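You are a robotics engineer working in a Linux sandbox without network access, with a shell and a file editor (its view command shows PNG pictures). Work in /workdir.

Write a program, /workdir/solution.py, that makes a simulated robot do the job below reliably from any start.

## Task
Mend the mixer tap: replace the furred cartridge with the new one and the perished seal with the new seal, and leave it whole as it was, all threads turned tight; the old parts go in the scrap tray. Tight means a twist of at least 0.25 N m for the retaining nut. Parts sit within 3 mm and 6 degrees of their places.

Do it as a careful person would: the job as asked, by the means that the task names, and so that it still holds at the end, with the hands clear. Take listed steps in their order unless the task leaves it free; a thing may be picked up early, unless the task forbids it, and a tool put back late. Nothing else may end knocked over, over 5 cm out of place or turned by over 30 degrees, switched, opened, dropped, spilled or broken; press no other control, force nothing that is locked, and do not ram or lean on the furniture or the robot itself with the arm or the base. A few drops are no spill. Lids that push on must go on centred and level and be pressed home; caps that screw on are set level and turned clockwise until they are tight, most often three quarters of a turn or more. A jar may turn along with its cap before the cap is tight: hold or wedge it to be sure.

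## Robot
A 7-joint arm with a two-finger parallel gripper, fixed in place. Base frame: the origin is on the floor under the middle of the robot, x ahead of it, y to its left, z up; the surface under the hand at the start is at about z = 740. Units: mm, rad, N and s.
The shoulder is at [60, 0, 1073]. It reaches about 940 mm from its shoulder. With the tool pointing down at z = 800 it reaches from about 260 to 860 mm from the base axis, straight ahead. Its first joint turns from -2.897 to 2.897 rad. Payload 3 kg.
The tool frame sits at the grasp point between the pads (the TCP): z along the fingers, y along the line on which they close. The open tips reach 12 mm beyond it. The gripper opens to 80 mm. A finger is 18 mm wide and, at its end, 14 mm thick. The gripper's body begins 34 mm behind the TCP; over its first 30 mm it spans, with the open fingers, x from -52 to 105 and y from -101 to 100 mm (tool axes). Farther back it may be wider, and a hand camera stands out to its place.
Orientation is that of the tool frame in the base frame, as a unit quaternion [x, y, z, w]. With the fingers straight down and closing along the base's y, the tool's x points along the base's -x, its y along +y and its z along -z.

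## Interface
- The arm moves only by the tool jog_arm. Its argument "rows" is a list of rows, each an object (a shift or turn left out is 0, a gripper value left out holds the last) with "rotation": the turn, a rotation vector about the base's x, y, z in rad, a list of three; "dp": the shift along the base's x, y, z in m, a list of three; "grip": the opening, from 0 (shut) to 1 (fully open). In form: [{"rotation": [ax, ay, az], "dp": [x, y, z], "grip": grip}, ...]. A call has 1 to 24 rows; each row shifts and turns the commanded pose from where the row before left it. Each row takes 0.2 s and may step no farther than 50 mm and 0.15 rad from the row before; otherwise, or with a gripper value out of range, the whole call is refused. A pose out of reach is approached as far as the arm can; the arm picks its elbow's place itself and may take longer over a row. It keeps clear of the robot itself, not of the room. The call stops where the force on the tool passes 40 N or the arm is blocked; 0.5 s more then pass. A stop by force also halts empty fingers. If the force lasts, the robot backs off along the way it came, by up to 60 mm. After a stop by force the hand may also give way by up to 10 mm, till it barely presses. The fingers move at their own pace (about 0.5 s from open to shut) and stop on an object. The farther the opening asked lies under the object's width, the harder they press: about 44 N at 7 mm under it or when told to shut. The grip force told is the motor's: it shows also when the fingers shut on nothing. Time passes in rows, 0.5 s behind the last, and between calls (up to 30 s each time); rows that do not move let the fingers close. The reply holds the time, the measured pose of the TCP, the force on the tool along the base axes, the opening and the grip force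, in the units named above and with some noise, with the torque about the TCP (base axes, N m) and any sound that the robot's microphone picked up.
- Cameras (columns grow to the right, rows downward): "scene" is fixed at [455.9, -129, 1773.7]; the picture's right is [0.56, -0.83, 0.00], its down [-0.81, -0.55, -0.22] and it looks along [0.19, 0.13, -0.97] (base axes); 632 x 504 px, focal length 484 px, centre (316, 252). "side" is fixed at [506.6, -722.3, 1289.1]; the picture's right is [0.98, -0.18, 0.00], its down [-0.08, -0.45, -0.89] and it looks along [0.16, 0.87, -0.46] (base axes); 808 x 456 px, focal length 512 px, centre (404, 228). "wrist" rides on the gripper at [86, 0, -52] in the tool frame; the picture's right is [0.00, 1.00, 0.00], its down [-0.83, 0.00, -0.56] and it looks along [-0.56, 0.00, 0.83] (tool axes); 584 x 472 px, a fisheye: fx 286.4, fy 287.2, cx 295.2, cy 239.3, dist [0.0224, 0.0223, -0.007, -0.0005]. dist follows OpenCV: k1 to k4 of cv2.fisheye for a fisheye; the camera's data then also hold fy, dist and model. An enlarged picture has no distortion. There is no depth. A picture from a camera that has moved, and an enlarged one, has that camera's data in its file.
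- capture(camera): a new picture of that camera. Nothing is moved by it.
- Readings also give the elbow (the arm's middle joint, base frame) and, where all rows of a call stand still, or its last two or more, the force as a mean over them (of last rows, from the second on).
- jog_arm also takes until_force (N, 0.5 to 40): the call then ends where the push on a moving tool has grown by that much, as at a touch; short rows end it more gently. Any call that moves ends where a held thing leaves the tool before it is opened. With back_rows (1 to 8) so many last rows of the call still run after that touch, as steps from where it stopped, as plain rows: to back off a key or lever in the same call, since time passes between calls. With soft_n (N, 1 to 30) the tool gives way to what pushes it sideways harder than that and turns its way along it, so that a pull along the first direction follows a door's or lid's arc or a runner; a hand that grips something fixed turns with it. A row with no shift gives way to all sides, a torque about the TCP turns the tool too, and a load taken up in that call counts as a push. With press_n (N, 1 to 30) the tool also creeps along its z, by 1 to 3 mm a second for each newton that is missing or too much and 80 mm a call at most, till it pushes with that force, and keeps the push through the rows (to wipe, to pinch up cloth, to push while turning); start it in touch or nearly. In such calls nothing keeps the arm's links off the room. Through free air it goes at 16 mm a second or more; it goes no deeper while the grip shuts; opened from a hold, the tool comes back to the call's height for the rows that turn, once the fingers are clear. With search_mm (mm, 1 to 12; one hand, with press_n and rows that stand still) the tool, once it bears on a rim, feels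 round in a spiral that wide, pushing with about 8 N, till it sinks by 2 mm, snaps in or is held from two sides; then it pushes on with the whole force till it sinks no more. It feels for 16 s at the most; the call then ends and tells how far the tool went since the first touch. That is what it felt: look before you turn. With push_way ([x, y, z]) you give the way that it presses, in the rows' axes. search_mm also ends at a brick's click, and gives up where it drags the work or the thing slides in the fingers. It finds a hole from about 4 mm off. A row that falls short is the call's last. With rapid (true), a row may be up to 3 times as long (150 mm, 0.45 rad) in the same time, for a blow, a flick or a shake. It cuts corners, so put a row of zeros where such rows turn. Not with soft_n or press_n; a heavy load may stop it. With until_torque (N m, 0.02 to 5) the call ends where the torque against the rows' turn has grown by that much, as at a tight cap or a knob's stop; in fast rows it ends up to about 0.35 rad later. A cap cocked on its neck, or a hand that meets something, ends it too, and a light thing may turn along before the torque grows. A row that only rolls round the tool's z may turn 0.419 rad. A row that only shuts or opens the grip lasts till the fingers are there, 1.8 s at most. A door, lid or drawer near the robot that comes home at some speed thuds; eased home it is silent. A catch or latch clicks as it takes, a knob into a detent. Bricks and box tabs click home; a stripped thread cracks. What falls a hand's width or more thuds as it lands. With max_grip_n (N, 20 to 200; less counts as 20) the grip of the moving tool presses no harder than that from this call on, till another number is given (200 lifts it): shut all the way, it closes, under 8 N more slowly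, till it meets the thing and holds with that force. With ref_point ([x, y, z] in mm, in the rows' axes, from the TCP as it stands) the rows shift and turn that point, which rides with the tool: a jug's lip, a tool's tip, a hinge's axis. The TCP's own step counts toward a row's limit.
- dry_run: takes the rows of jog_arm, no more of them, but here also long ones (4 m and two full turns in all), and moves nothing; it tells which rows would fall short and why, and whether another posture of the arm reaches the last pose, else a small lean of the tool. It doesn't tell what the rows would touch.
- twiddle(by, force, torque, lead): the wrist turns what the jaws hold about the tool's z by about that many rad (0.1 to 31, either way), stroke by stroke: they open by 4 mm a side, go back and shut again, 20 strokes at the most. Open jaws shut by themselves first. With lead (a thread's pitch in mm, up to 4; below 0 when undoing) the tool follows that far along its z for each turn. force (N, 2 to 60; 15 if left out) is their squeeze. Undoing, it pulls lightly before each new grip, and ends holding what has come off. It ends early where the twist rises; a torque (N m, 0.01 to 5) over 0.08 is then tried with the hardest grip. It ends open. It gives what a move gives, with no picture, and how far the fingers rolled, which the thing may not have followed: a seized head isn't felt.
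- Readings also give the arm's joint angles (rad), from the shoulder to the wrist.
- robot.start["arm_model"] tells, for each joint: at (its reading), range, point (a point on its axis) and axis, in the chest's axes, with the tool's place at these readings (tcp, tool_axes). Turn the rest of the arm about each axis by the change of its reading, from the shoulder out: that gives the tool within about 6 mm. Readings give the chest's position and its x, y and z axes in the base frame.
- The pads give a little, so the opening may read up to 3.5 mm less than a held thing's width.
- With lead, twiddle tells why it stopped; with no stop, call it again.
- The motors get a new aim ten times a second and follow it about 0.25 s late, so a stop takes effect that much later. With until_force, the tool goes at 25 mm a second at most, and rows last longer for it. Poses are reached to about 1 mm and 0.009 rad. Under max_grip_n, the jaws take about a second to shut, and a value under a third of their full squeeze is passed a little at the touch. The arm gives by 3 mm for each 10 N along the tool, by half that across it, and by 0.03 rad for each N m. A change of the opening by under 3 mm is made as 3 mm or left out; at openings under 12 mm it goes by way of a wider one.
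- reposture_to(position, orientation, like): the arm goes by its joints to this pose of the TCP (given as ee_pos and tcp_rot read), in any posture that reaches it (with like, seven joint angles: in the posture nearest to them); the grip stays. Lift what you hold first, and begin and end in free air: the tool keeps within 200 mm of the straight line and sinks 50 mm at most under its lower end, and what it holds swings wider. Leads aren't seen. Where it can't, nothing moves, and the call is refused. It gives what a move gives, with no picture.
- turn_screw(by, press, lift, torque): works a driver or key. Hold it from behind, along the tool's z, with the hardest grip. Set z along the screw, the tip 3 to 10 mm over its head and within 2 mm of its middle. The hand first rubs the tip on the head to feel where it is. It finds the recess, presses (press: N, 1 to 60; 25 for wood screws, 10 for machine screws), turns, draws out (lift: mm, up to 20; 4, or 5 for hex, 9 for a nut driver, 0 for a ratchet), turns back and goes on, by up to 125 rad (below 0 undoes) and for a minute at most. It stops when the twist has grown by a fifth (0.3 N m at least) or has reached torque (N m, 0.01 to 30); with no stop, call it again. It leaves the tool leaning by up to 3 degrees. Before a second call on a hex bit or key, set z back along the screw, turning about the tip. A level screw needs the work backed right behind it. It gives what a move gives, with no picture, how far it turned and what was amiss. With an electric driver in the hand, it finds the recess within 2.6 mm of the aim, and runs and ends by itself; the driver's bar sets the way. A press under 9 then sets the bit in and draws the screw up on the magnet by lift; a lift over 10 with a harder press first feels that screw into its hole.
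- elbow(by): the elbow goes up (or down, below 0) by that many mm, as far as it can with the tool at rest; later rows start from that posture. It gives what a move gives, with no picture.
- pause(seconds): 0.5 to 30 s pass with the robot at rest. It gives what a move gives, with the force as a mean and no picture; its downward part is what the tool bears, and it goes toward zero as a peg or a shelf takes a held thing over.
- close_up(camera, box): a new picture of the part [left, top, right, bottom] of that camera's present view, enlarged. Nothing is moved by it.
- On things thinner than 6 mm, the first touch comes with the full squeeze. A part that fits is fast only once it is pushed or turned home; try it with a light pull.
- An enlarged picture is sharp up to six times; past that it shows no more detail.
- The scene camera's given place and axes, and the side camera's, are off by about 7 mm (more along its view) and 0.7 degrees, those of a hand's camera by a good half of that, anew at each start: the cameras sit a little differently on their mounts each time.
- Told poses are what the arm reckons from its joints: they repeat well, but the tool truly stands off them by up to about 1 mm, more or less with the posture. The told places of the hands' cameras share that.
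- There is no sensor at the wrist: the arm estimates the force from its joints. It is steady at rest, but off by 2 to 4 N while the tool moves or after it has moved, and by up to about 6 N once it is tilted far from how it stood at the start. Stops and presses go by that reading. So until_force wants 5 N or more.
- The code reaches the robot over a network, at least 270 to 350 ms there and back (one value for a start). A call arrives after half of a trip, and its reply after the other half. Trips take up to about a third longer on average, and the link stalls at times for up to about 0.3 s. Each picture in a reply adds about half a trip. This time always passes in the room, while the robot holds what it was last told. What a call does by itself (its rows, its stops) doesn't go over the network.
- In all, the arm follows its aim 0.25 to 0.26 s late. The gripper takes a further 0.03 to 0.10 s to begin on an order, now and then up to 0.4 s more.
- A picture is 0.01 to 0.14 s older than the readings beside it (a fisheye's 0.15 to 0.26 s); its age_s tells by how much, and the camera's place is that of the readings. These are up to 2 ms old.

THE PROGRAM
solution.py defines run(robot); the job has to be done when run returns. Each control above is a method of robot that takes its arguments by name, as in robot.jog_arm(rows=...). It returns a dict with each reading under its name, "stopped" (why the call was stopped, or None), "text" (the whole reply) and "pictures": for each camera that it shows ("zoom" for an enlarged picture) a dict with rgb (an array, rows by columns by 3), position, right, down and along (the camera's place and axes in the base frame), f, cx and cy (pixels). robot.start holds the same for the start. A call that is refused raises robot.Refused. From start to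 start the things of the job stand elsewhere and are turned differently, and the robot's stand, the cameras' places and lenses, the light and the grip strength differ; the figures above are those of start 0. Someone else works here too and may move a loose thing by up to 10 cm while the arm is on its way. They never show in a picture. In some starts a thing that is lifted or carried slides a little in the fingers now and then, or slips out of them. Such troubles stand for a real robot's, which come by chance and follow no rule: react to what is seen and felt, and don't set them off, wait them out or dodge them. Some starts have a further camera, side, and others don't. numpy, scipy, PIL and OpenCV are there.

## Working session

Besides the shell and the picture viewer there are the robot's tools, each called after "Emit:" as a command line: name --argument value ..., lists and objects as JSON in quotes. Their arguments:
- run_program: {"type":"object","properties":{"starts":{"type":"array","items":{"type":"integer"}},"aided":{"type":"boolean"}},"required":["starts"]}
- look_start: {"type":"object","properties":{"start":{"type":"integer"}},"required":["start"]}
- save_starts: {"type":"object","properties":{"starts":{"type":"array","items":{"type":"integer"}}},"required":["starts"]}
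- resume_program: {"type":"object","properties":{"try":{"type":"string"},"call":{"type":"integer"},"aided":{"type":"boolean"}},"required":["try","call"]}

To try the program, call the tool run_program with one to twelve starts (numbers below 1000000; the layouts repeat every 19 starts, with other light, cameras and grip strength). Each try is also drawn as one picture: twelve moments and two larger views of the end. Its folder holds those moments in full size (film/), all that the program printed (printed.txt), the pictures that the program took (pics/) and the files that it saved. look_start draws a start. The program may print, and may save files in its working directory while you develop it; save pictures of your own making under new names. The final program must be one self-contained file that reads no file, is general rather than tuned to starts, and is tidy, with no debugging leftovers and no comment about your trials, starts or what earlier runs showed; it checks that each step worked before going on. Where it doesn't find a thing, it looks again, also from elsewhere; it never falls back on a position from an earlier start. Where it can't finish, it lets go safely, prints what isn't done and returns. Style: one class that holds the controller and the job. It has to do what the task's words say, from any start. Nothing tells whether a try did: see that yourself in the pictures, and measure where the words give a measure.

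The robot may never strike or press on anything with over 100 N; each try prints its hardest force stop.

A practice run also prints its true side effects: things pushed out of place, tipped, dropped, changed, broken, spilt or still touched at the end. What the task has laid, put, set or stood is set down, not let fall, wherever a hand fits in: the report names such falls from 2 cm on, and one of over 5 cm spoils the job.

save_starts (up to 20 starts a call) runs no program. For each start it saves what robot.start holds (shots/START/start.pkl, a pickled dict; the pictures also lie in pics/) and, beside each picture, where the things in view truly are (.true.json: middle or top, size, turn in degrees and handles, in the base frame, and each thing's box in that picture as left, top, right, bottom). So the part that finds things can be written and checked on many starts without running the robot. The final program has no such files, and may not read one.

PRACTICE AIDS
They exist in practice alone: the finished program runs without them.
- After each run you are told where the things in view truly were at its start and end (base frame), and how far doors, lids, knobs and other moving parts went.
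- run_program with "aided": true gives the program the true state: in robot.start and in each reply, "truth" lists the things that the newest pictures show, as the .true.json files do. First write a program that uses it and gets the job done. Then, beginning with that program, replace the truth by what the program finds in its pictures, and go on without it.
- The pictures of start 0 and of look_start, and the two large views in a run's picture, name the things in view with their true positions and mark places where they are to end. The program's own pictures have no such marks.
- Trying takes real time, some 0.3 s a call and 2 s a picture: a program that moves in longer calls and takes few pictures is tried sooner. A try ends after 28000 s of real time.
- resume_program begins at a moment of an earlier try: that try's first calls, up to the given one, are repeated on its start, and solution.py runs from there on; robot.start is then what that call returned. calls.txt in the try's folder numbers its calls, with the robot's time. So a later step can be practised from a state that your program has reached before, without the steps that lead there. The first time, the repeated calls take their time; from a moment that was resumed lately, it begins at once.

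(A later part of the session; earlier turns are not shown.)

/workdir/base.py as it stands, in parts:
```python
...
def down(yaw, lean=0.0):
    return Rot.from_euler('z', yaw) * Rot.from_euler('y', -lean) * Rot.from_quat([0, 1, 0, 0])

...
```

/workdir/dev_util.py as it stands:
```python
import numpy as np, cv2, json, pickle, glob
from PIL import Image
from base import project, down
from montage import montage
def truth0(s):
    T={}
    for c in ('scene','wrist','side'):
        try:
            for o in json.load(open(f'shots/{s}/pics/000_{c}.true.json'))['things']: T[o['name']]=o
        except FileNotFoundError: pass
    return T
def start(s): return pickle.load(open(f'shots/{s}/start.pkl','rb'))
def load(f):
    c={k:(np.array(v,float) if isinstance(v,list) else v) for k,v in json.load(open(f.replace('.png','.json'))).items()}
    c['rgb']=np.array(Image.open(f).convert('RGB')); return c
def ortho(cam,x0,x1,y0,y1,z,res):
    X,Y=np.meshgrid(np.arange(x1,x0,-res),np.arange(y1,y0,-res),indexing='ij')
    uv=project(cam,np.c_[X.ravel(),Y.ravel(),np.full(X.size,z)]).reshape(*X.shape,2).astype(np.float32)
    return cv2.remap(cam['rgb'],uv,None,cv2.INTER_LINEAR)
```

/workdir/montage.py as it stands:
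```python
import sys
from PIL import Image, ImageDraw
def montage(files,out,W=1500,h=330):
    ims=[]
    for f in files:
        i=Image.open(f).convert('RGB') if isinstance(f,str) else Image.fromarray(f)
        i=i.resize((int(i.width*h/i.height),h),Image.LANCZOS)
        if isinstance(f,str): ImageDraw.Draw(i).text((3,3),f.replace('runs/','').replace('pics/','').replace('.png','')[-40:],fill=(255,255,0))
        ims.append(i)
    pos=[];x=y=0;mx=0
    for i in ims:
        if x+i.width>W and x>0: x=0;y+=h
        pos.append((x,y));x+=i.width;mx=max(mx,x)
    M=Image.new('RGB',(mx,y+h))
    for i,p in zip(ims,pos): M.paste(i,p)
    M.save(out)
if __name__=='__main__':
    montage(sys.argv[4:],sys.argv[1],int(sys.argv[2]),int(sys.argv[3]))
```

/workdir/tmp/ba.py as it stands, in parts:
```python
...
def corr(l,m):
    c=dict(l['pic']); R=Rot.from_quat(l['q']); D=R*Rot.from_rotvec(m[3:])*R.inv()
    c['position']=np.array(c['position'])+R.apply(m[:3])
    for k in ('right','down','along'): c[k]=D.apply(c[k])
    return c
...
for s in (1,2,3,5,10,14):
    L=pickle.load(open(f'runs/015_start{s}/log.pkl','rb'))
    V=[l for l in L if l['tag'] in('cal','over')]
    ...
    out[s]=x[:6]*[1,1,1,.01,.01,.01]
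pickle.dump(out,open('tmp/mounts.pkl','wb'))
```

View /workdir/tmp/m1.png

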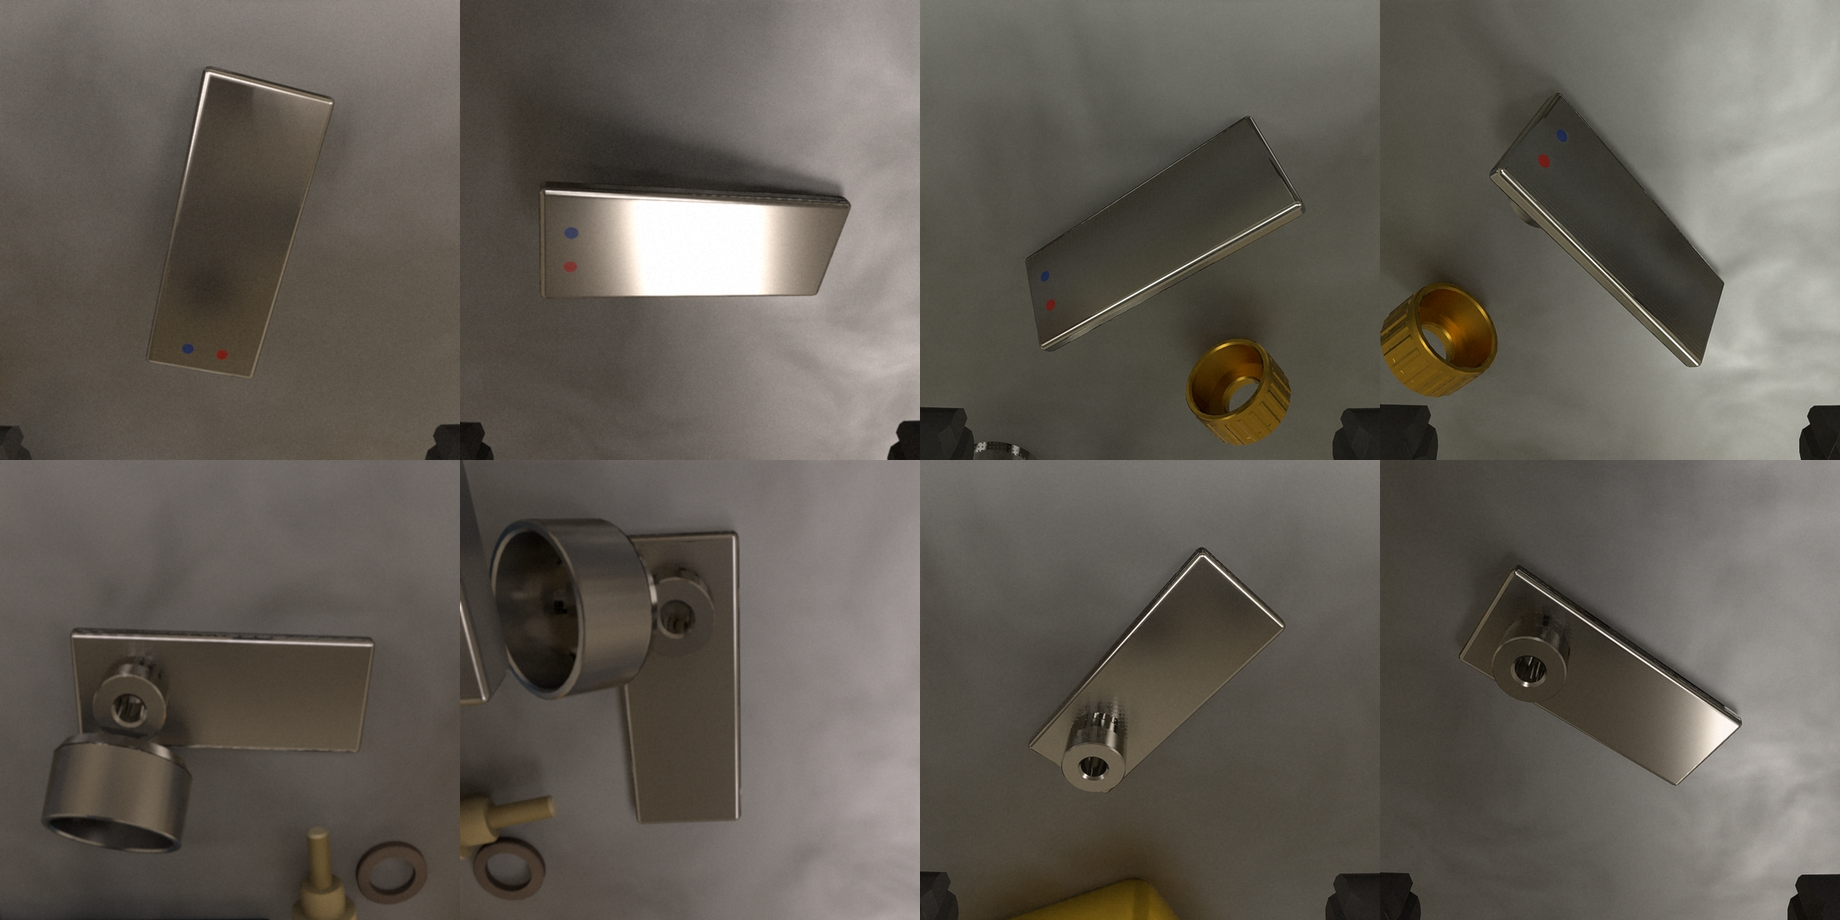

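View /workdir/tmp/m2.png

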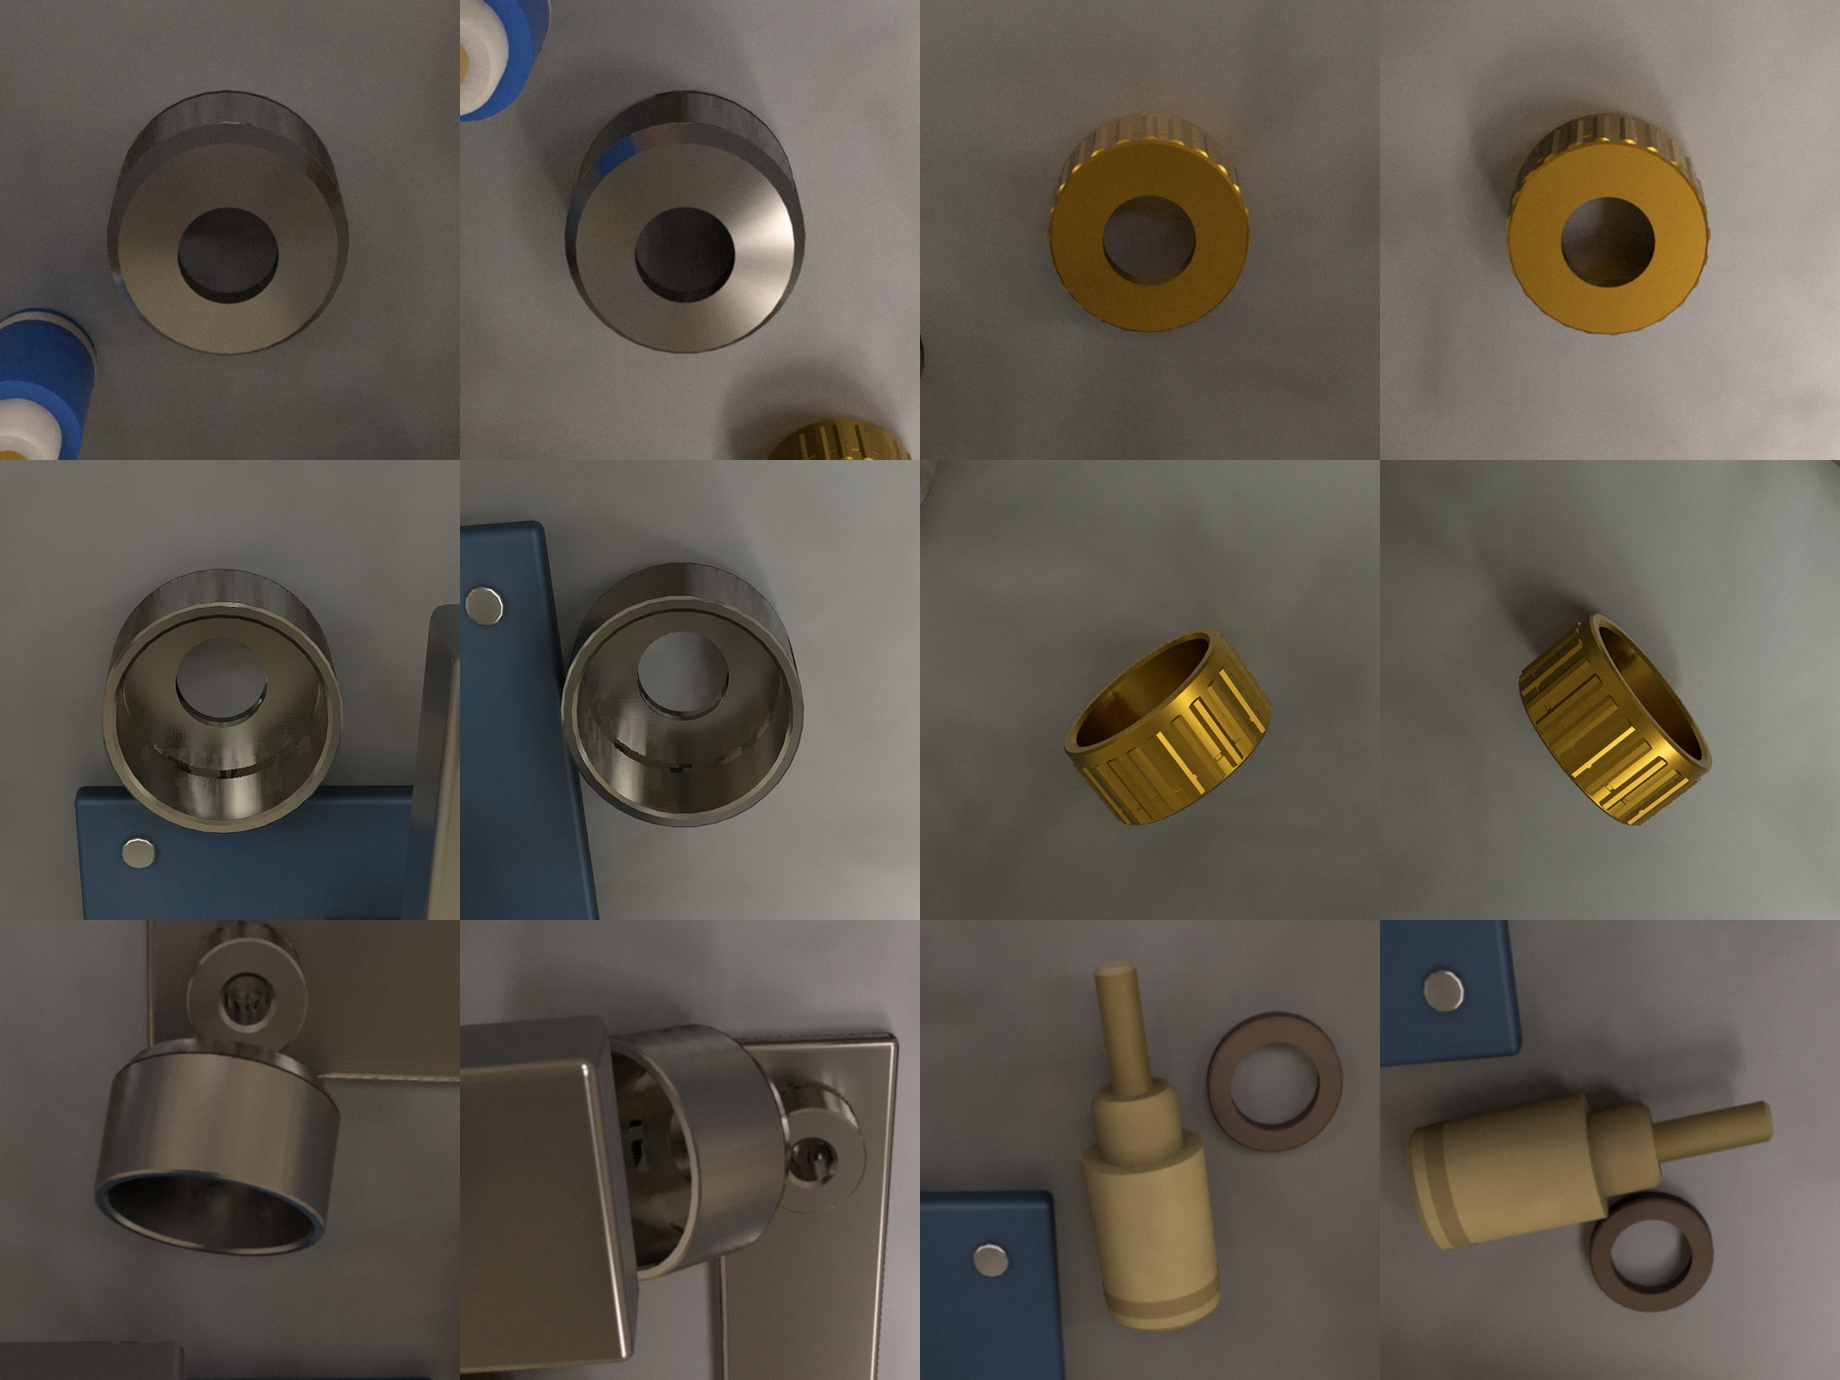

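View /workdir/runs/016_start13/film.png

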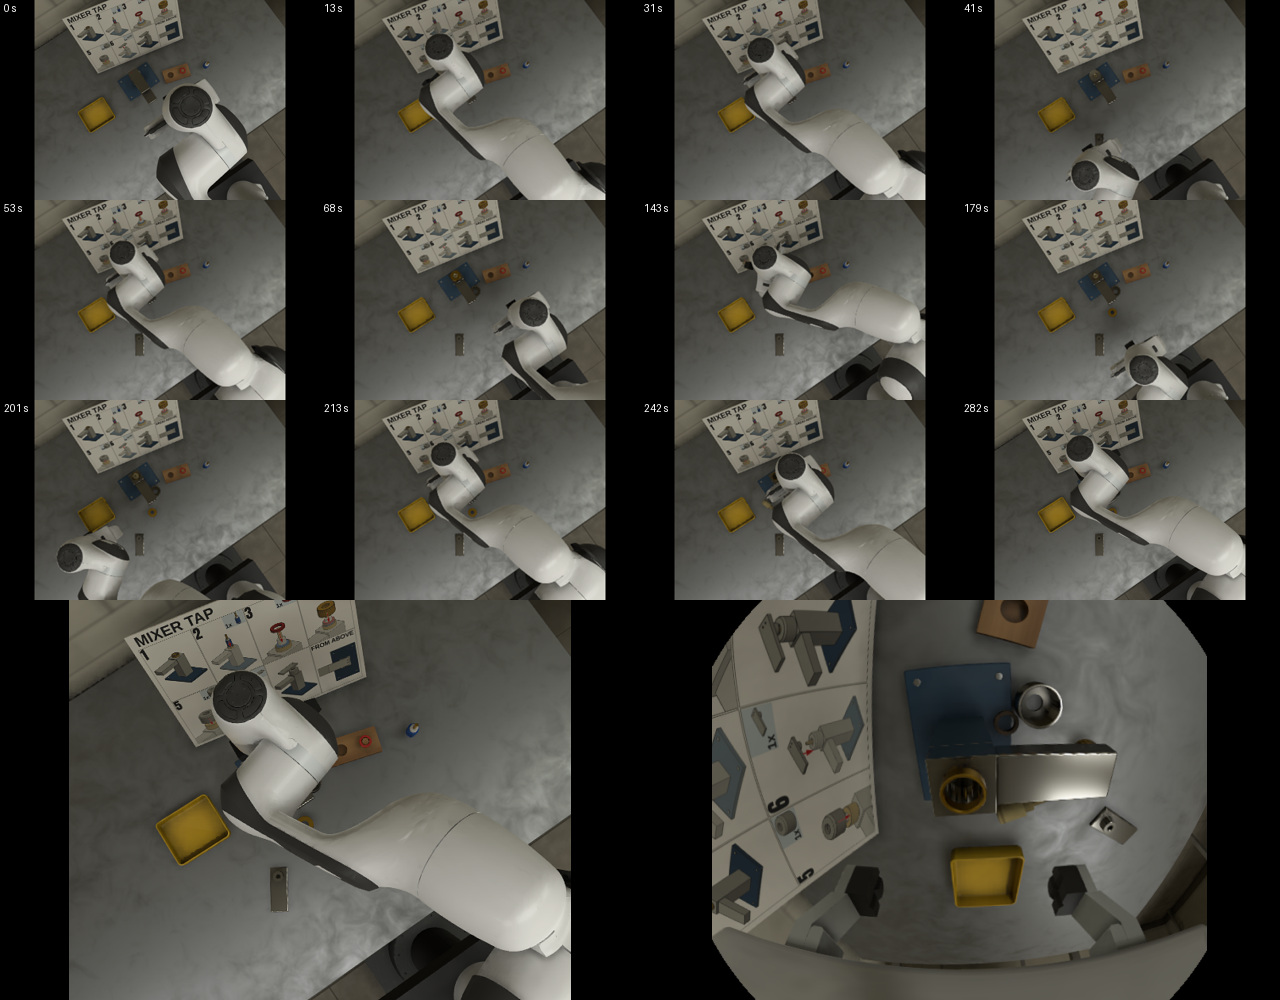

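```bash
mkdir -p /workdir/src && cd /workdir && cat > tmp/edge.py <<'E'
import sys; sys.path.insert(0,'/workdir')
from dev_util import *
def edges(rgb,blur):
    x=np.log(cv2.GaussianBlur(rgb.astype(np.float32),(0,0),blur)+25)
    r,g,b=np.moveaxis(x,2,0)
    ch=np.dstack([(r+g+b)/3,(r-g)*.5,(g-b)*.45])
    gx,gy=cv2.Sobel(ch,-1,1,0)/8,cv2.Sobel(ch,-1,0,1)/8
    k=(gx**2+gy**2).argmax(2)[...,None]
    gx,gy=(np.take_along_axis(g,k,2)[...,0] for g in (gx,gy))
    m=np.hypot(gx,gy); noise=np.median(m[rgb.max(2)>8])
    e=cv2.Canny(np.int16(gx*2e4),np.int16(gy*2e4),2e4*noise*2.4,2e4*noise*4.5,L2gradient=True)
    return e,noise
ims=[]
for s,tag in ((0,'zoom mixer handle'),(0,'zoom trim dome'),(4,'zoom trim dome'),(7,'zoom mixer handle'),(0,'far trim dome'),(6,'far mixer handle'),(12,'scene3'),(9,'zoom retaining nut')):
    L=pickle.load(open(f'runs/016_start{s}/log.pkl','rb'))
    l=[l for l in L if l['tag']==tag][0]; rgb=l['pic']['rgb']
    e,n=edges(rgb,1.3 if 'zoom' in tag else .8); print(s,tag,n)
    o=rgb.copy(); o[e>0]=(0,255,0); ims.append(o)
montage(ims,'tmp/m1.png',2000,472)
E
python3 tmp/edge.py
```

```text
0 zoom mixer handle 0.0042235805
0 zoom trim dome 0.004669538
4 zoom trim dome 0.0031893712
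7 zoom mixer handle 0.0034248193
0 far trim dome 0.010495989
6 far mixer handle 0.00769692
12 scene3 0.006813638
9 zoom retaining nut 0.00277849
```

View /workdir/tmp/m1.png

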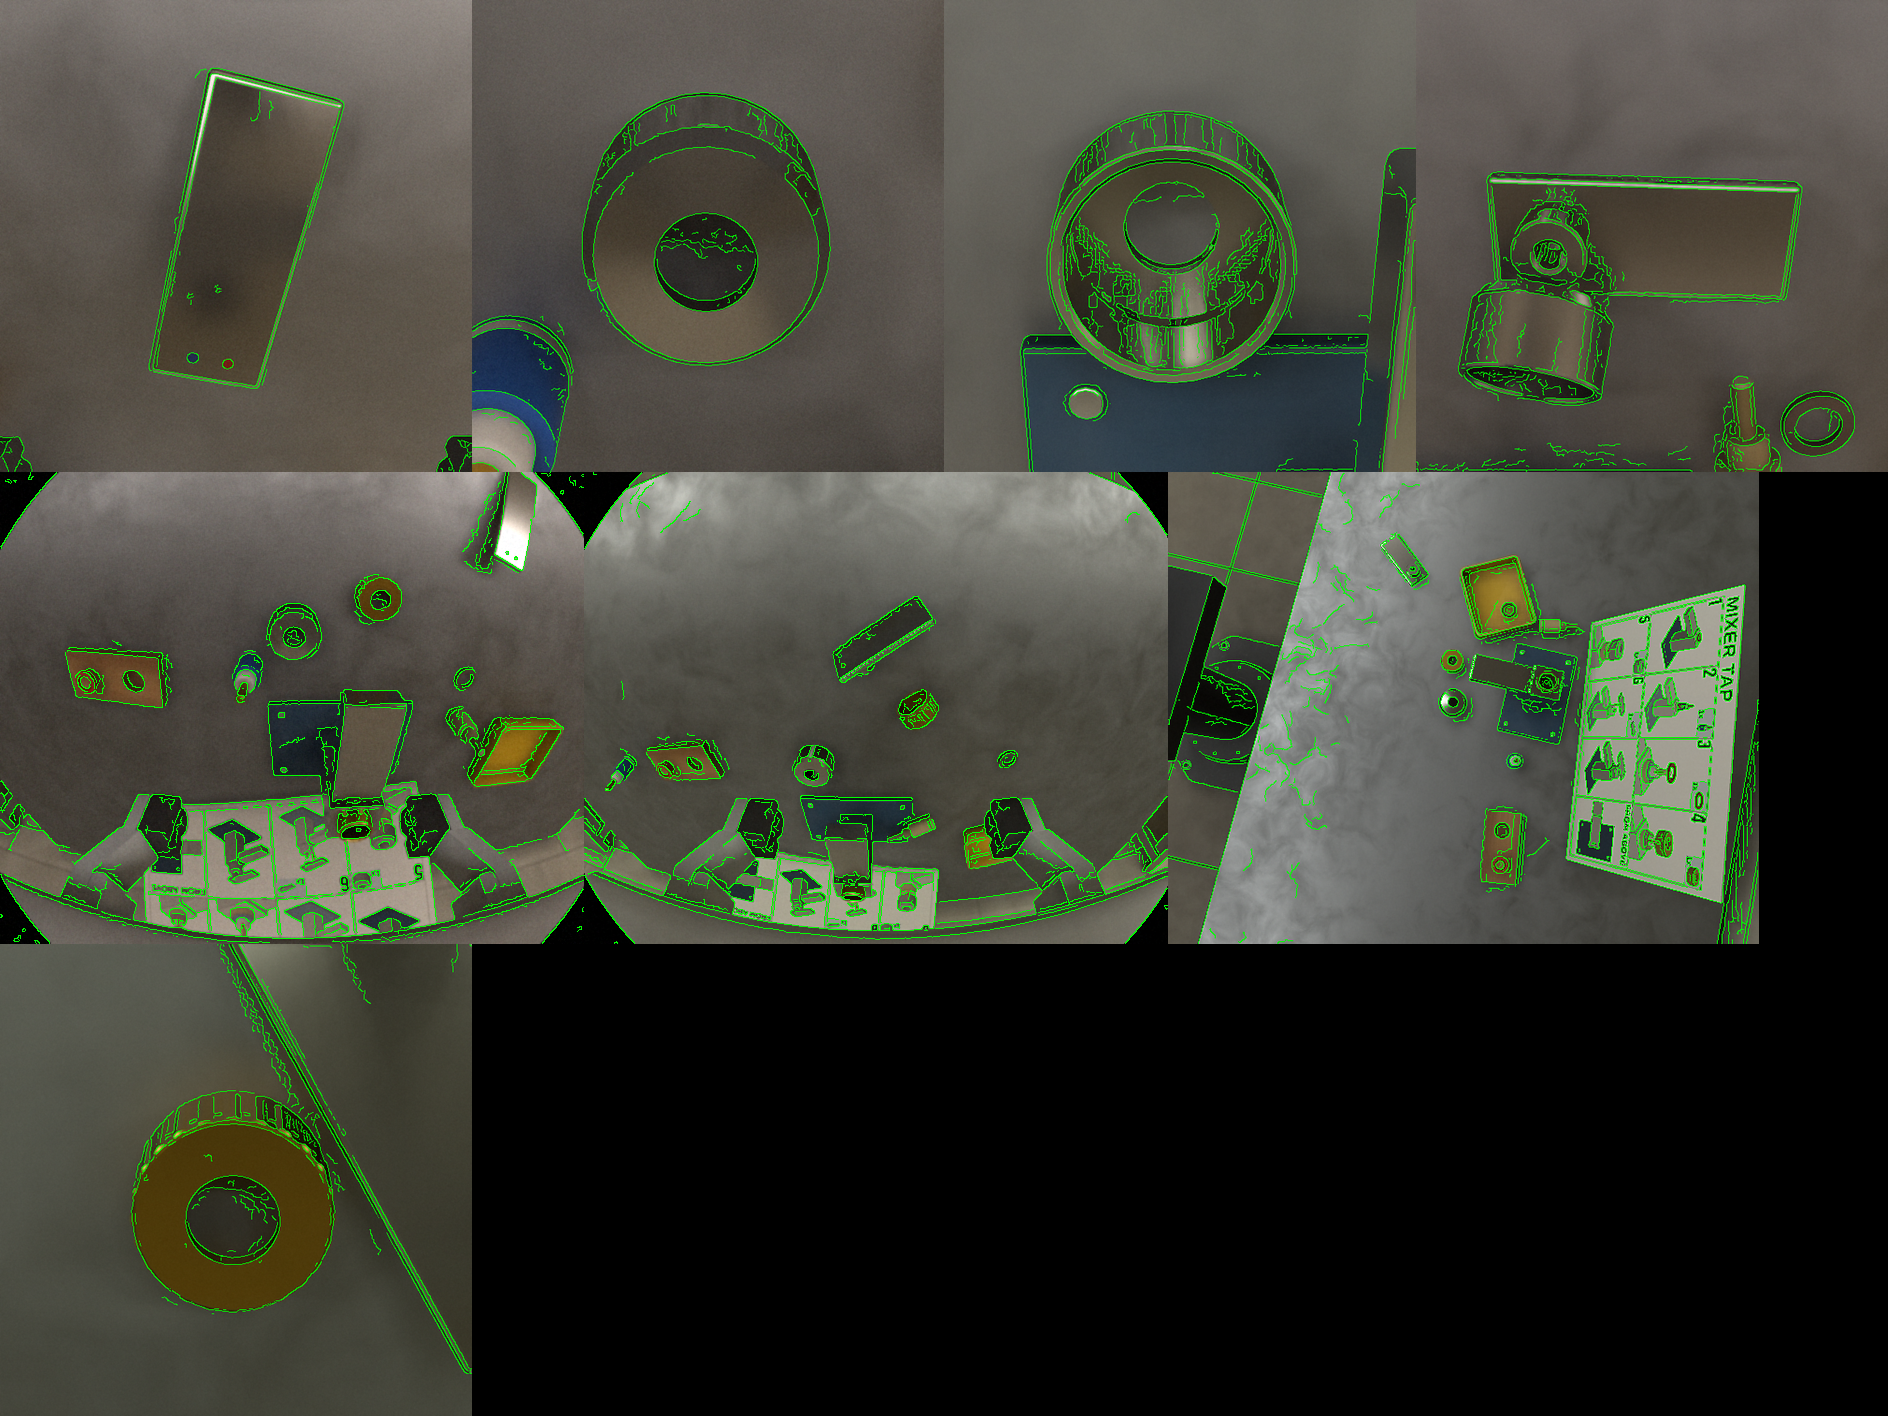

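```bash
cd /workdir && cat > src/a_geometry.py <<'E'
"""Mends a mixer tap: strips it, renews its cartridge and seal and builds it up again.

Lengths are in mm and angles in rad; a pose is a 4 x 4 matrix in the base frame.
Every thing is described by its shape. The same shape is matched to the edges in
the pictures, to find the thing, and is kept clear of the hand, to plan the moves.
"""
from itertools import product
from types import SimpleNamespace

import cv2
import numpy as np
from numpy.linalg import inv, norm
from scipy.ndimage import distance_transform_edt
from scipy.optimize import least_squares
from scipy.spatial import cKDTree
from scipy.spatial.transform import Rotation


def frame(at=(0, 0, 0), yaw=0.0, pitch=0.0, roll=0.0):
    pose = np.eye(4)
    pose[:3, :3] = Rotation.from_euler("ZYX", [yaw, pitch, roll]).as_matrix()
    pose[:3, 3] = at
    return pose


def tool_frame(at, yaw, lean=0.0):
    """Fingers down. At yaw 0 the hand camera is towards -x; a lean above 0 lowers it."""
    return frame(at, yaw, np.pi - lean)


def twist(motion):
    """The pose of a shift and a rotation vector."""
    pose = np.eye(4)
    pose[:3, :3] = Rotation.from_rotvec(motion[3:]).as_matrix()
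    pose[:3, 3] = motion[:3]
    return pose


def placed(pose, points):
    return np.asarray(points, float) @ pose[:3, :3].T + pose[:3, 3]


def shifted(pose, by):
    pose = pose.copy()
    pose[:3, 3] += by
    return pose


def heading(vector):
    return np.arctan2(vector[1], vector[0])


def wrapped(angle):
    return (angle + np.pi) % (2 * np.pi) - np.pi


def unit(vectors):
    return vectors / (norm(vectors, axis=-1, keepdims=True) + 1e-9)


def disc(radius, step):
    """Level offsets on a grid within a radius, the nearest first."""
    line = np.arange(-(radius // step), radius // step + 1) * step
    grid = np.stack(np.meshgrid(line, line, [0.0]), -1).reshape(-1, 3)
    grid = grid[norm(grid, axis=1) <= radius]
    return grid[np.argsort(norm(grid, axis=1), kind="stable")]


def ring(half, r, z, step):
    """Points and tangents of the level line that runs round a rectangle at distance r."""
    if not any(half):
        angle = np.linspace(0, 2 * np.pi, max(10, int(2 * np.pi * r / step)), endpoint=False)
        cos, sin = np.cos(angle), np.sin(angle)
        return np.c_[r * cos, r * sin, 0 * cos + z, -sin, cos, 0 * cos]
    x, y = half[0] + r, half[1] + r
    xs, ys = (np.linspace(-h, h, int(2 * h / step) + 2) for h in np.minimum(half, (x, y)))
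    return np.array([(a, b, z, 1, 0, 0) for a in xs for b in (-y, y)]
                    + [(a, b, z, 0, 1, 0) for b in ys for a in (-x, x)], float)


def solid(profile, half=(0, 0), centre=(0, 0)):
    """A profile of (r, z) corners swept round an upright axis, or round a rectangle."""
    profile, centre = np.array(profile, float), np.array([*centre, 0.0])
    step = max(2.5, sum(half) / 20)
    rims = np.vstack([ring(half, r, z, step) for r, z in profile if r > 0])
    closed = np.c_[np.where(profile[:, 0] > 0, profile[:, 0], -min(half)), profile[:, 1]]
    skin = np.vstack([ring(half, r, z, 7) for a, b in zip(closed, np.roll(closed, -1, 0))
                      if max(a[0], b[0]) > 0
                      for r, z in np.linspace(a, b, int(norm(a - b) / 7) + 1, endpoint=False)])
    corner = np.array([-10, profile[:, 1].min() - 40])
    cells = (np.c_[np.where(profile[:, 0] > 0, profile[:, 0], -20), profile[:, 1]] - corner) * 4
    inside = np.zeros((cells.max(0)[::-1] + 160).astype(int), np.uint8)
    cv2.fillPoly(inside, [np.round(cells).astype(np.int32)], 1)
    field = (distance_transform_edt(1 - inside) - distance_transform_edt(inside) + inside) / 4
    return SimpleNamespace(profile=profile, half=half, centre=centre, field=field, corner=corner,
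                           rims=rims + [*centre, 0, 0, 0], skin=skin[:, :3] + centre)


def box(x, y, z, r=1.0):
    """A block over three ranges whose upright edges are rounded."""
    half = ((x[1] - x[0]) / 2 - r, (y[1] - y[0]) / 2 - r)
    return solid([(0, z[0]), (r, z[0]), (r, z[1]), (0, z[1])], half, (np.mean(x), np.mean(y)))


def stud(x, y, z, r):
    return solid([(0, z - 1), (r, z), (0, z)], centre=(x, y))


def distance(shape, points):
    """How far points in a shape's own frame lie outside it; exact up to 40 mm."""
    result = np.inf
    for part in shape:
        x, y = (abs(points[..., i] - part.centre[i]) - part.half[i] for i in (0, 1))
        r = np.hypot(np.maximum(x, 0), np.maximum(y, 0)) + np.minimum(np.maximum(x, y), 0)
        row = np.clip((points[..., 2] - part.corner[1]) * 4 + 0.5, 0, part.field.shape[0] - 1)
        column = np.clip((r - part.corner[0]) * 4 + 0.5, 0, part.field.shape[1] - 1)
        result = np.minimum(result, part.field[row.astype(int), column.astype(int)])
    return result


def skin(shape):
    return np.vstack([part.skin for part in shape])


def contour(shape, eye):
    """Points and tangents of the edges of a shape that are seen from a point in its frame."""
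    lines = [part.rims for part in shape]
    for part in shape:
        if any(part.half):
            continue
        away = eye - part.centre
        for (r, low), (r_next, high) in zip(part.profile, part.profile[1:]):
            if r == r_next and high > low and r < norm(away[:2]):
                count = int((high - low) / 2.5) + 1
                for side, k in product((-1, 1), range(count)):
                    angle = heading(away) + side * np.arccos(r / norm(away[:2]))
                    point = r * np.cos(angle), r * np.sin(angle), low + (high - low) * (k + 0.5) / count
                    lines.append([[*(part.centre + point), 0, 0, 1]])
    lines = np.vstack(lines)
    steps = np.geomspace(1.5, 90, 20)[:, None]
    rays = lines[:, None, :3] + unit(eye - lines[:, :3])[:, None] * steps
    return lines[distance(shape, rays).min(1) > -0.2]


def project(view, points):
    x, y, z = np.moveaxis((points - view.pose[:3, 3]) @ view.pose[:3, :3], -1, 0)
    if view.dist is None:
        gain = 1 / np.maximum(z, 1)
    else:
        r = np.hypot(x, y) + 1e-9
        angle = np.minimum(np.arctan2(r, z), 1.7)
        gain = angle * np.polyval([*view.dist[::-1], 1], angle ** 2) / r
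    return np.stack([x * gain, y * gain], -1) * view.focal + view.centre


E
cat > src/b_things.py <<'E'
UP = np.array([0.0, 0.0, 1.0])

DOTS = np.array([(11, -6, 22.2), (11, 6, 22.2)])  # blue and red, on the handle
SCREWS = np.array([(x, y, 8.5) for x in (-42, 42) for y in (-66, 66)])  # on the tap's plate
PLATE = [box((-50, 50), (-75, 75), (0, 8), 2)] + [stud(*screw, 3.2) for screw in SCREWS]
BODY = [box((-24, 24), (-24, 24), (8, 118)), box((-122, -24), (-22, 22), (93, 116))]
NECK = [solid([(13.3, 118), (16, 118), (16, 129), (13.3, 129)])]
CARTRIDGE = [solid([(0, 0), (12.5, 0), (12.5, 36), (8, 36), (8, 48), (4, 48), (4, 72), (0, 72)])]
SEAL = [solid([(9, 0), (14, 0), (14, 5), (9, 5)])]
NUT = [solid([(16.5, 0), (19, 0), (19, 19.4), (8.8, 19.4), (8.8, 16), (16.5, 16)])]
DOME = [solid([(21, 0), (23.5, 0), (23.5, 22), (20.5, 26), (9, 29), (9, 26), (21, 21)])]
HANDLE = [box((-78, 20), (-19.5, 19.5), (16, 22)), solid([(4.6, 0), (10.5, 0), (10.5, 16), (4.6, 16)])]
HANDLE += [stud(*dot, 2) for dot in DOTS]
TRAY = [solid([(0, 0), (9, 0), (9, 28), (6, 28), (6, 4), (0, 4)], (56, 46))]
BLOCK = [box((-60, 60), (-30, 30), (0, 14)), stud(-25, 0, 14, 14),
         solid([(0, 14), (7.5, 14), (7.5, 27), (0, 27)], centre=(28, 0))]
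E
cat > tmp/core.py <<'E'
import sys; sys.path.insert(0,'/workdir')
import pickle
from PIL import Image
from montage import montage
exec(open('/workdir/src/a_geometry.py').read()+open('/workdir/src/b_things.py').read())
np.set_printoptions(precision=2,suppress=True,linewidth=200)
def toolpose(l):
    T=np.eye(4); T[:3,:3]=Rotation.from_quat(l['q']).as_matrix(); T[:3,3]=l['p']; return T
def mkview(l,mount=np.eye(4)):
    p=l['pic']; T=np.eye(4); T[:3]=np.column_stack([p[k] for k in ('right','down','along','position')])
    tool=toolpose(l); onhand=norm(T[:3,3]-tool[:3,3])<130
    if onhand: T=tool@mount@inv(tool)@T
    return SimpleNamespace(rgb=p['rgb'],pose=T,tool=tool,width=l['w'],focal=np.array([p['f'],p.get('fy',p['f'])]),centre=np.array([p['cx'],p['cy']]),dist=p.get('dist'),onhand=onhand)
def blobs(image,size):
    f=cv2.GaussianBlur(image,(0,0),size)
    xx,yy,xy=(cv2.Sobel(f,-1,*o) for o in ((2,0),(0,2),(1,1)))
    return (-(xx+yy)/2-np.hypot((xx-yy)/2,xy))*size**2
def peak(F,uv,r):
    u,v=np.round(uv).astype(int)
    if min(u,v)<r+2 or u>F.shape[1]-r-3 or v>F.shape[0]-r-3: return None,0
    w=F[v-r:v+r+1,u-r:u+r+1]; j,i=np.unravel_index(w.argmax(),w.shape); u+=i-r; v+=j-r
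    if i in (0,2*r) or j in (0,2*r): return None,0
    sub=lambda a,b,c: .5*(a-c)/(a-2*b+c)
    return np.array([u+sub(*F[v,u-1:u+2]),v+sub(*F[v-1:v+2,u])]),F[v,u]
def calibrate(V,tap,verbose=False):
    pts=np.r_[DOTS+[0,0,151],SCREWS]; obs=[]; Q=[]
    for k,l in enumerate(V):
        v=mkview(l); x=np.log(v.rgb.astype(np.float32)+25); r,g,b=np.moveaxis(x,2,0)
        B,R=blobs(b-(r+g)/2,2.2),blobs(r-(g+b)/2,2.2)
        uv=project(v,placed(tap,pts[:2])); d=uv[1]-uv[0]
        G=np.minimum(B,np.roll(cv2.dilate(R,np.ones((5,5))),-np.round(d[::-1]).astype(int),(0,1)))
        p,q=peak(G,uv[0],45); Q.append(q)
        obs+=[(k,0,peak(B,p,4)[0]),(k,1,peak(R,p+d,5)[0])]
    def res(x):
        C=[mkview(l,twist(x[:6])) for l in V]; P=placed(tap@frame(x[6:9],x[9]),pts)
        return np.r_[np.concatenate([project(C[k],P[j])-uv for k,j,uv in obs])/.5,x[:3]/4,x[3:6]/.006]
    sc=[1,1,1,.01,.01,.01,1,1,1,.01]
    x=least_squares(res,np.zeros(10),loss='soft_l1',x_scale=sc).x
    Q2=[]
    for k,l in enumerate(V):
        v=mkview(l,twist(x[:6])); y=np.log(v.rgb.astype(np.float32)+25); F=blobs(y[...,0]-y[...,2]*.5,2.2)
        uv=project(v,placed(tap@frame(x[6:9],x[9]),pts))
        for j in range(2,6):
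            p,q=peak(F,uv[j],8)
            if q>.15: obs.append((k,j,p)); Q2.append(q)
    x=least_squares(res,x,loss='soft_l1',x_scale=sc).x
    x=least_squares(res,x,loss='cauchy',x_scale=sc,f_scale=2).x
    r=norm(res(x)[:-6].reshape(-1,2),axis=1)*.5
    if verbose: print(x*[1,1,1,100,100,100,1,1,1,100],len(obs),(r>1.5).sum(),np.median(r).round(2),np.min(Q).round(2),np.percentile(Q2,[0,25,50]))
    return twist(x[:6]),tap@frame(x[6:9],x[9])
RUNS=[f'runs/015_start{s}' for s in (1,2,3,5,10,14)]+[f'runs/016_start{s}' for s in (0,4,6,7,9,12,13,16)]
if __name__=='__main__':
    out={}
    for r in RUNS:
        L=pickle.load(open(r+'/log.pkl','rb')); V=[l for l in L if l['tag']=='cal']
        t=V[0]['truth']['trim dome']; tap=frame([*t['centre'][:2],740],np.radians(t['yaw']+90))
        print(r,end=' '); out[r]=calibrate(V,tap,True)
    pickle.dump(out,open('tmp/mounts.pkl','wb'))
E
time python3 tmp/core.py
```

```text
runs/015_start1 [-4.75  2.6   0.73  0.02 -0.07 -1.67 -1.67  0.35 -0.62  0.32] 43 8 0.9 0.33 [0.16 0.45 0.53]
runs/015_start2 [ 0.4  -4.41 -5.97 -0.16 -0.04 -0.02 -0.18 -0.51 -0.2  -0.36] 43 2 0.73 0.36 [0.21 0.49 0.54]
runs/015_start3 [-2.67 -3.37  0.84 -0.18  0.28  0.03  1.   -0.34  1.12 -0.34] 42 4 0.64 0.28 [0.2  0.47 0.55]
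runs/015_start5 [-0.22  1.83  2.92  0.05 -0.14  0.15 -1.27  0.67  1.22  0.48] 43 6 0.69 0.29 [0.19 0.45 0.52]
runs/015_start10 [-2.75  1.61 -2.59 -0.18 -0.36 -0.29  0.64  0.71  1.33 -0.48] 43 7 0.62 0.31 [0.22 0.48 0.55]
runs/015_start14 [-2.03 -6.13  4.17 -0.11 -0.22  0.78  0.24 -1.14  0.42 -0.44] 43 4 0.63 0.28 [0.17 0.43 0.49]
runs/016_start0 [-4.1   0.9   3.75 -0.15 -0.6  -0.46 -1.07 -0.63  0.34  0.5 ] 33 6 0.47 0.27 [0.17 0.42 0.49]
runs/016_start4 [-3.5   0.45  1.42 -1.06  0.66 -0.51  0.81  0.07  1.31  0.7 ] 34 3 0.58 0.37 [0.2  0.44 0.52]
runs/016_start6 [ 0.32 -1.74  2.04  0.12  1.34  0.33  0.47 -1.34  1.76 -0.51] 32 1 0.44 0.27 [0.25 0.43 0.53]
runs/016_start7 [-2.31  3.73  1.25 -0.08 -1.24  0.06 -0.27 -0.23  0.44  0.21] 31 4 0.45 0.2 [0.36 0.41 0.44]
runs/016_start9 [ 2.22  0.31 -0.57 -0.42 -0.09  0.08 -0.85 -0.17  1.31  0.43] 32 7 0.59 0.26 [0.27 0.43 0.5 ]
runs/016_start12 [ 0.58  1.72  0.07  0.12 -0.27 -0.24  0.15  0.85  1.2  -0.1 ] 31 1 0.58 0.32 [0.36 0.46 0.52]
runs/016_start13 [ 0.07 -1.48 -4.19 -0.23  0.38  0.08 -1.25  0.08  1.03 -0.09] 34 5 0.62 0.3 [0.17 0.44 0.49]
runs/016_start16 [-3.    1.99  2.86  0.57 -0.98 -0.73 -1.43 -0.55  0.83  0.29] 31 2 0.59 0.28 [0.37 0.47 0.5 ]
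real	0m6.124s
user	0m5.802s
sys	0m0.297s
```

```bash
cd /workdir && python3 - <<'E'
s=open('tmp/core.py').read()
s=s.replace("def peak(","def dog(f,s): return cv2.GaussianBlur(f,(0,0),s)-cv2.GaussianBlur(f,(0,0),1.6*s)\ndef peak(")
s=s.replace("obs+=[(k,0,peak(B,p,4)[0]),(k,1,peak(R,p+d,5)[0])]","F=dog(v.rgb[...,0].astype(np.float32)-v.rgb[...,2],2.3); obs+=[(k,0,peak(-F,p,4)[0]),(k,1,peak(F,p+d,5)[0])]")
s=s.replace("F=blobs(y[...,0]-y[...,2]*.5,2.2)","F=dog(y[...,0]-y[...,2],2.3)*4")
s=s.replace("    return twist(x[:6]),tap","    if verbose>1:\n        for (k,j,uv),e in zip(obs,res(x)[:-6].reshape(-1,2)*.5): print('   ',k,j,uv,e)\n    return twist(x[:6]),tap")
s=s.replace("calibrate(V,tap,True)","calibrate(V,tap,1+(r[-1]=='5'))")
open('tmp/core.py','w').write(s)
E
python3 tmp/core.py
```

```text
runs/015_start1 [-3.58  2.49 -0.1  -0.04 -0.44 -1.46 -1.2   0.35 -1.09  0.11] 43 1 0.42 0.33 [0.16 0.34 0.43]
runs/015_start2 [ 1.27 -4.53 -6.34 -0.17 -0.32  0.01  0.21 -0.56 -0.76 -0.4 ] 43 3 0.34 0.36 [0.17 0.36 0.43]
runs/015_start3 [-1.91 -3.46  0.47 -0.2   0.09 -0.05  1.39 -0.38  0.67 -0.21] 43 1 0.37 0.28 [0.16 0.34 0.42]
runs/015_start5 [ 0.51  1.79  2.15 -0.02 -0.29  0.25 -0.87  0.66  1.12  0.36] 44 3 0.37 0.29 [0.16 0.32 0.42]
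    0 0 [284.41 274.37] [ 0.22 -0.56]
    0 1 [302.27 274.46] [ 0.15 -0.67]
    1 0 [278.38 313.08] [0.49 0.08]
    1 1 [305.28 313.12] [0.33 0.02]
    2 0 [313.99 279.98] [0.12 0.1 ]
    2 1 [316.85 260.38] [0.15 0.08]
    3 0 [266.57 264.34] [0.08 0.35]
    3 1 [269.86 283.57] [0.18 0.32]
    4 0 [297.38 251.29] [-0.31 -0.67]
    4 1 [270.48 254.42] [-0.08 -0.61]
    5 0 [272.16 214.91] [ 0.03 -0.24]
    5 1 [274.36 232.19] [ 0.19 -0.34]
    6 0 [280.4  263.69] [-0.35  0.33]
    6 1 [305.77 263.54] [-0.3   0.37]
    7 0 [283.2 332.2] [-0.3  0.1]
    7 1 [306.2  332.25] [-0.36  0.1 ]
    0 2 [234.11 136.63] [ 0.01 -0.52]
    0 3 [354.04 136.26] [-0.02 -0.5 ]
    0 4 [240.46 203.57] [ 0.07 -0.23]
    0 5 [347.99 203.21] [ 0.14 -0.11]
    1 2 [217.38 120.96] [ 0.66 -0.23]
    1 3 [368.84 120.18] [ 0.13 -0.08]
    1 4 [227.09 204.76] [0.58 0.15]
    1 5 [360.02 204.49] [0.18 0.03]
    2 3 [251.95  85.38] [-0.08  0.32]
    2 4 [330.46 223.42] [-1.54 -4.63]
    2 5 [346.06  92.  ] [-0.04  0.41]
    3 2 [335.38  87.19] [-0.14  0.09]
    3 4 [241.27  94.87] [-0.12 -0.07]
    4 2 [361.49 188.18] [-0.03  0.  ]
    4 3 [235.83 204.89] [0.34 0.06]
    4 4 [356.7 106. ] [-0.37  0.07]
    4 5 [215.7  127.49] [-0.08  0.29]
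    5 2 [328.08  82.8 ] [ 0.31 -0.02]
    5 4 [247.1  89.8] [ 0.28 -0.31]
    5 5 [258.76 197.46] [3.91 3.29]
    6 2 [207.13  37.04] [-0.24 -0.5 ]
    6 3 [379.19  34.91] [-0.04 -0.13]
    6 4 [219.67 119.39] [4.08 2.77]
    6 5 [365.56 120.69] [-1.23  0.36]
    7 2 [231.46 189.86] [-0.32  0.09]
    7 3 [359.99 189.62] [-0.25  0.19]
    7 4 [236.01 265.79] [-0.19  0.46]
    7 5 [355.5  265.88] [-0.24  0.37]
runs/015_start10 [-2.14  1.58 -3.04 -0.18 -0.57 -0.16  0.97  0.67  1.18 -0.46] 43 3 0.44 0.31 [0.18 0.36 0.43]
runs/015_start14 [-0.96 -6.22  3.39 -0.12 -0.48  0.71  0.65 -1.16  0.04 -0.25] 43 1 0.21 0.28 [0.19 0.31 0.42]
runs/016_start0 [-3.34  0.78  3.2  -0.31 -0.66  0.04 -0.81 -0.68  0.    0.08] 33 2 0.23 0.27 [0.16 0.4  0.44]
runs/016_start4 [-2.37  0.43  0.88 -1.04  0.39 -0.46  1.22  0.03  0.59  0.58] 34 2 0.28 0.37 [0.16 0.41 0.46]
runs/016_start6 [ 1.31 -1.73  1.27  0.23  1.15 -0.06  0.87 -1.35  1.39 -0.12] 33 2 0.3 0.27 [0.16 0.39 0.44]
runs/016_start7 [-1.66  3.71  0.64 -0.03 -1.18  0.11 -0.03 -0.34  0.2   0.34] 32 1 0.27 0.2 [0.16 0.37 0.41]
runs/016_start9 [ 3.2   0.31 -0.86 -0.51 -0.28  0.27 -0.49 -0.08  0.54  0.22] 32 2 0.41 0.26 [0.17 0.4  0.43]
runs/016_start12 [ 1.68  1.84 -0.67  0.18 -0.5  -0.32  0.73  0.9   0.67 -0.08] 33 2 0.33 0.32 [0.17 0.4  0.44]
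runs/016_start13 [ 1.31 -1.51 -4.92 -0.27  0.22  0.08 -0.88  0.11  0.29 -0.11] 33 1 0.38 0.3 [0.16 0.39 0.45]
runs/016_start16 [-2.08  1.98  2.02  0.55 -1.08 -0.37 -1.07 -0.63  0.57  0.08] 32 1 0.27 0.28 [0.17 0.4  0.44]
```

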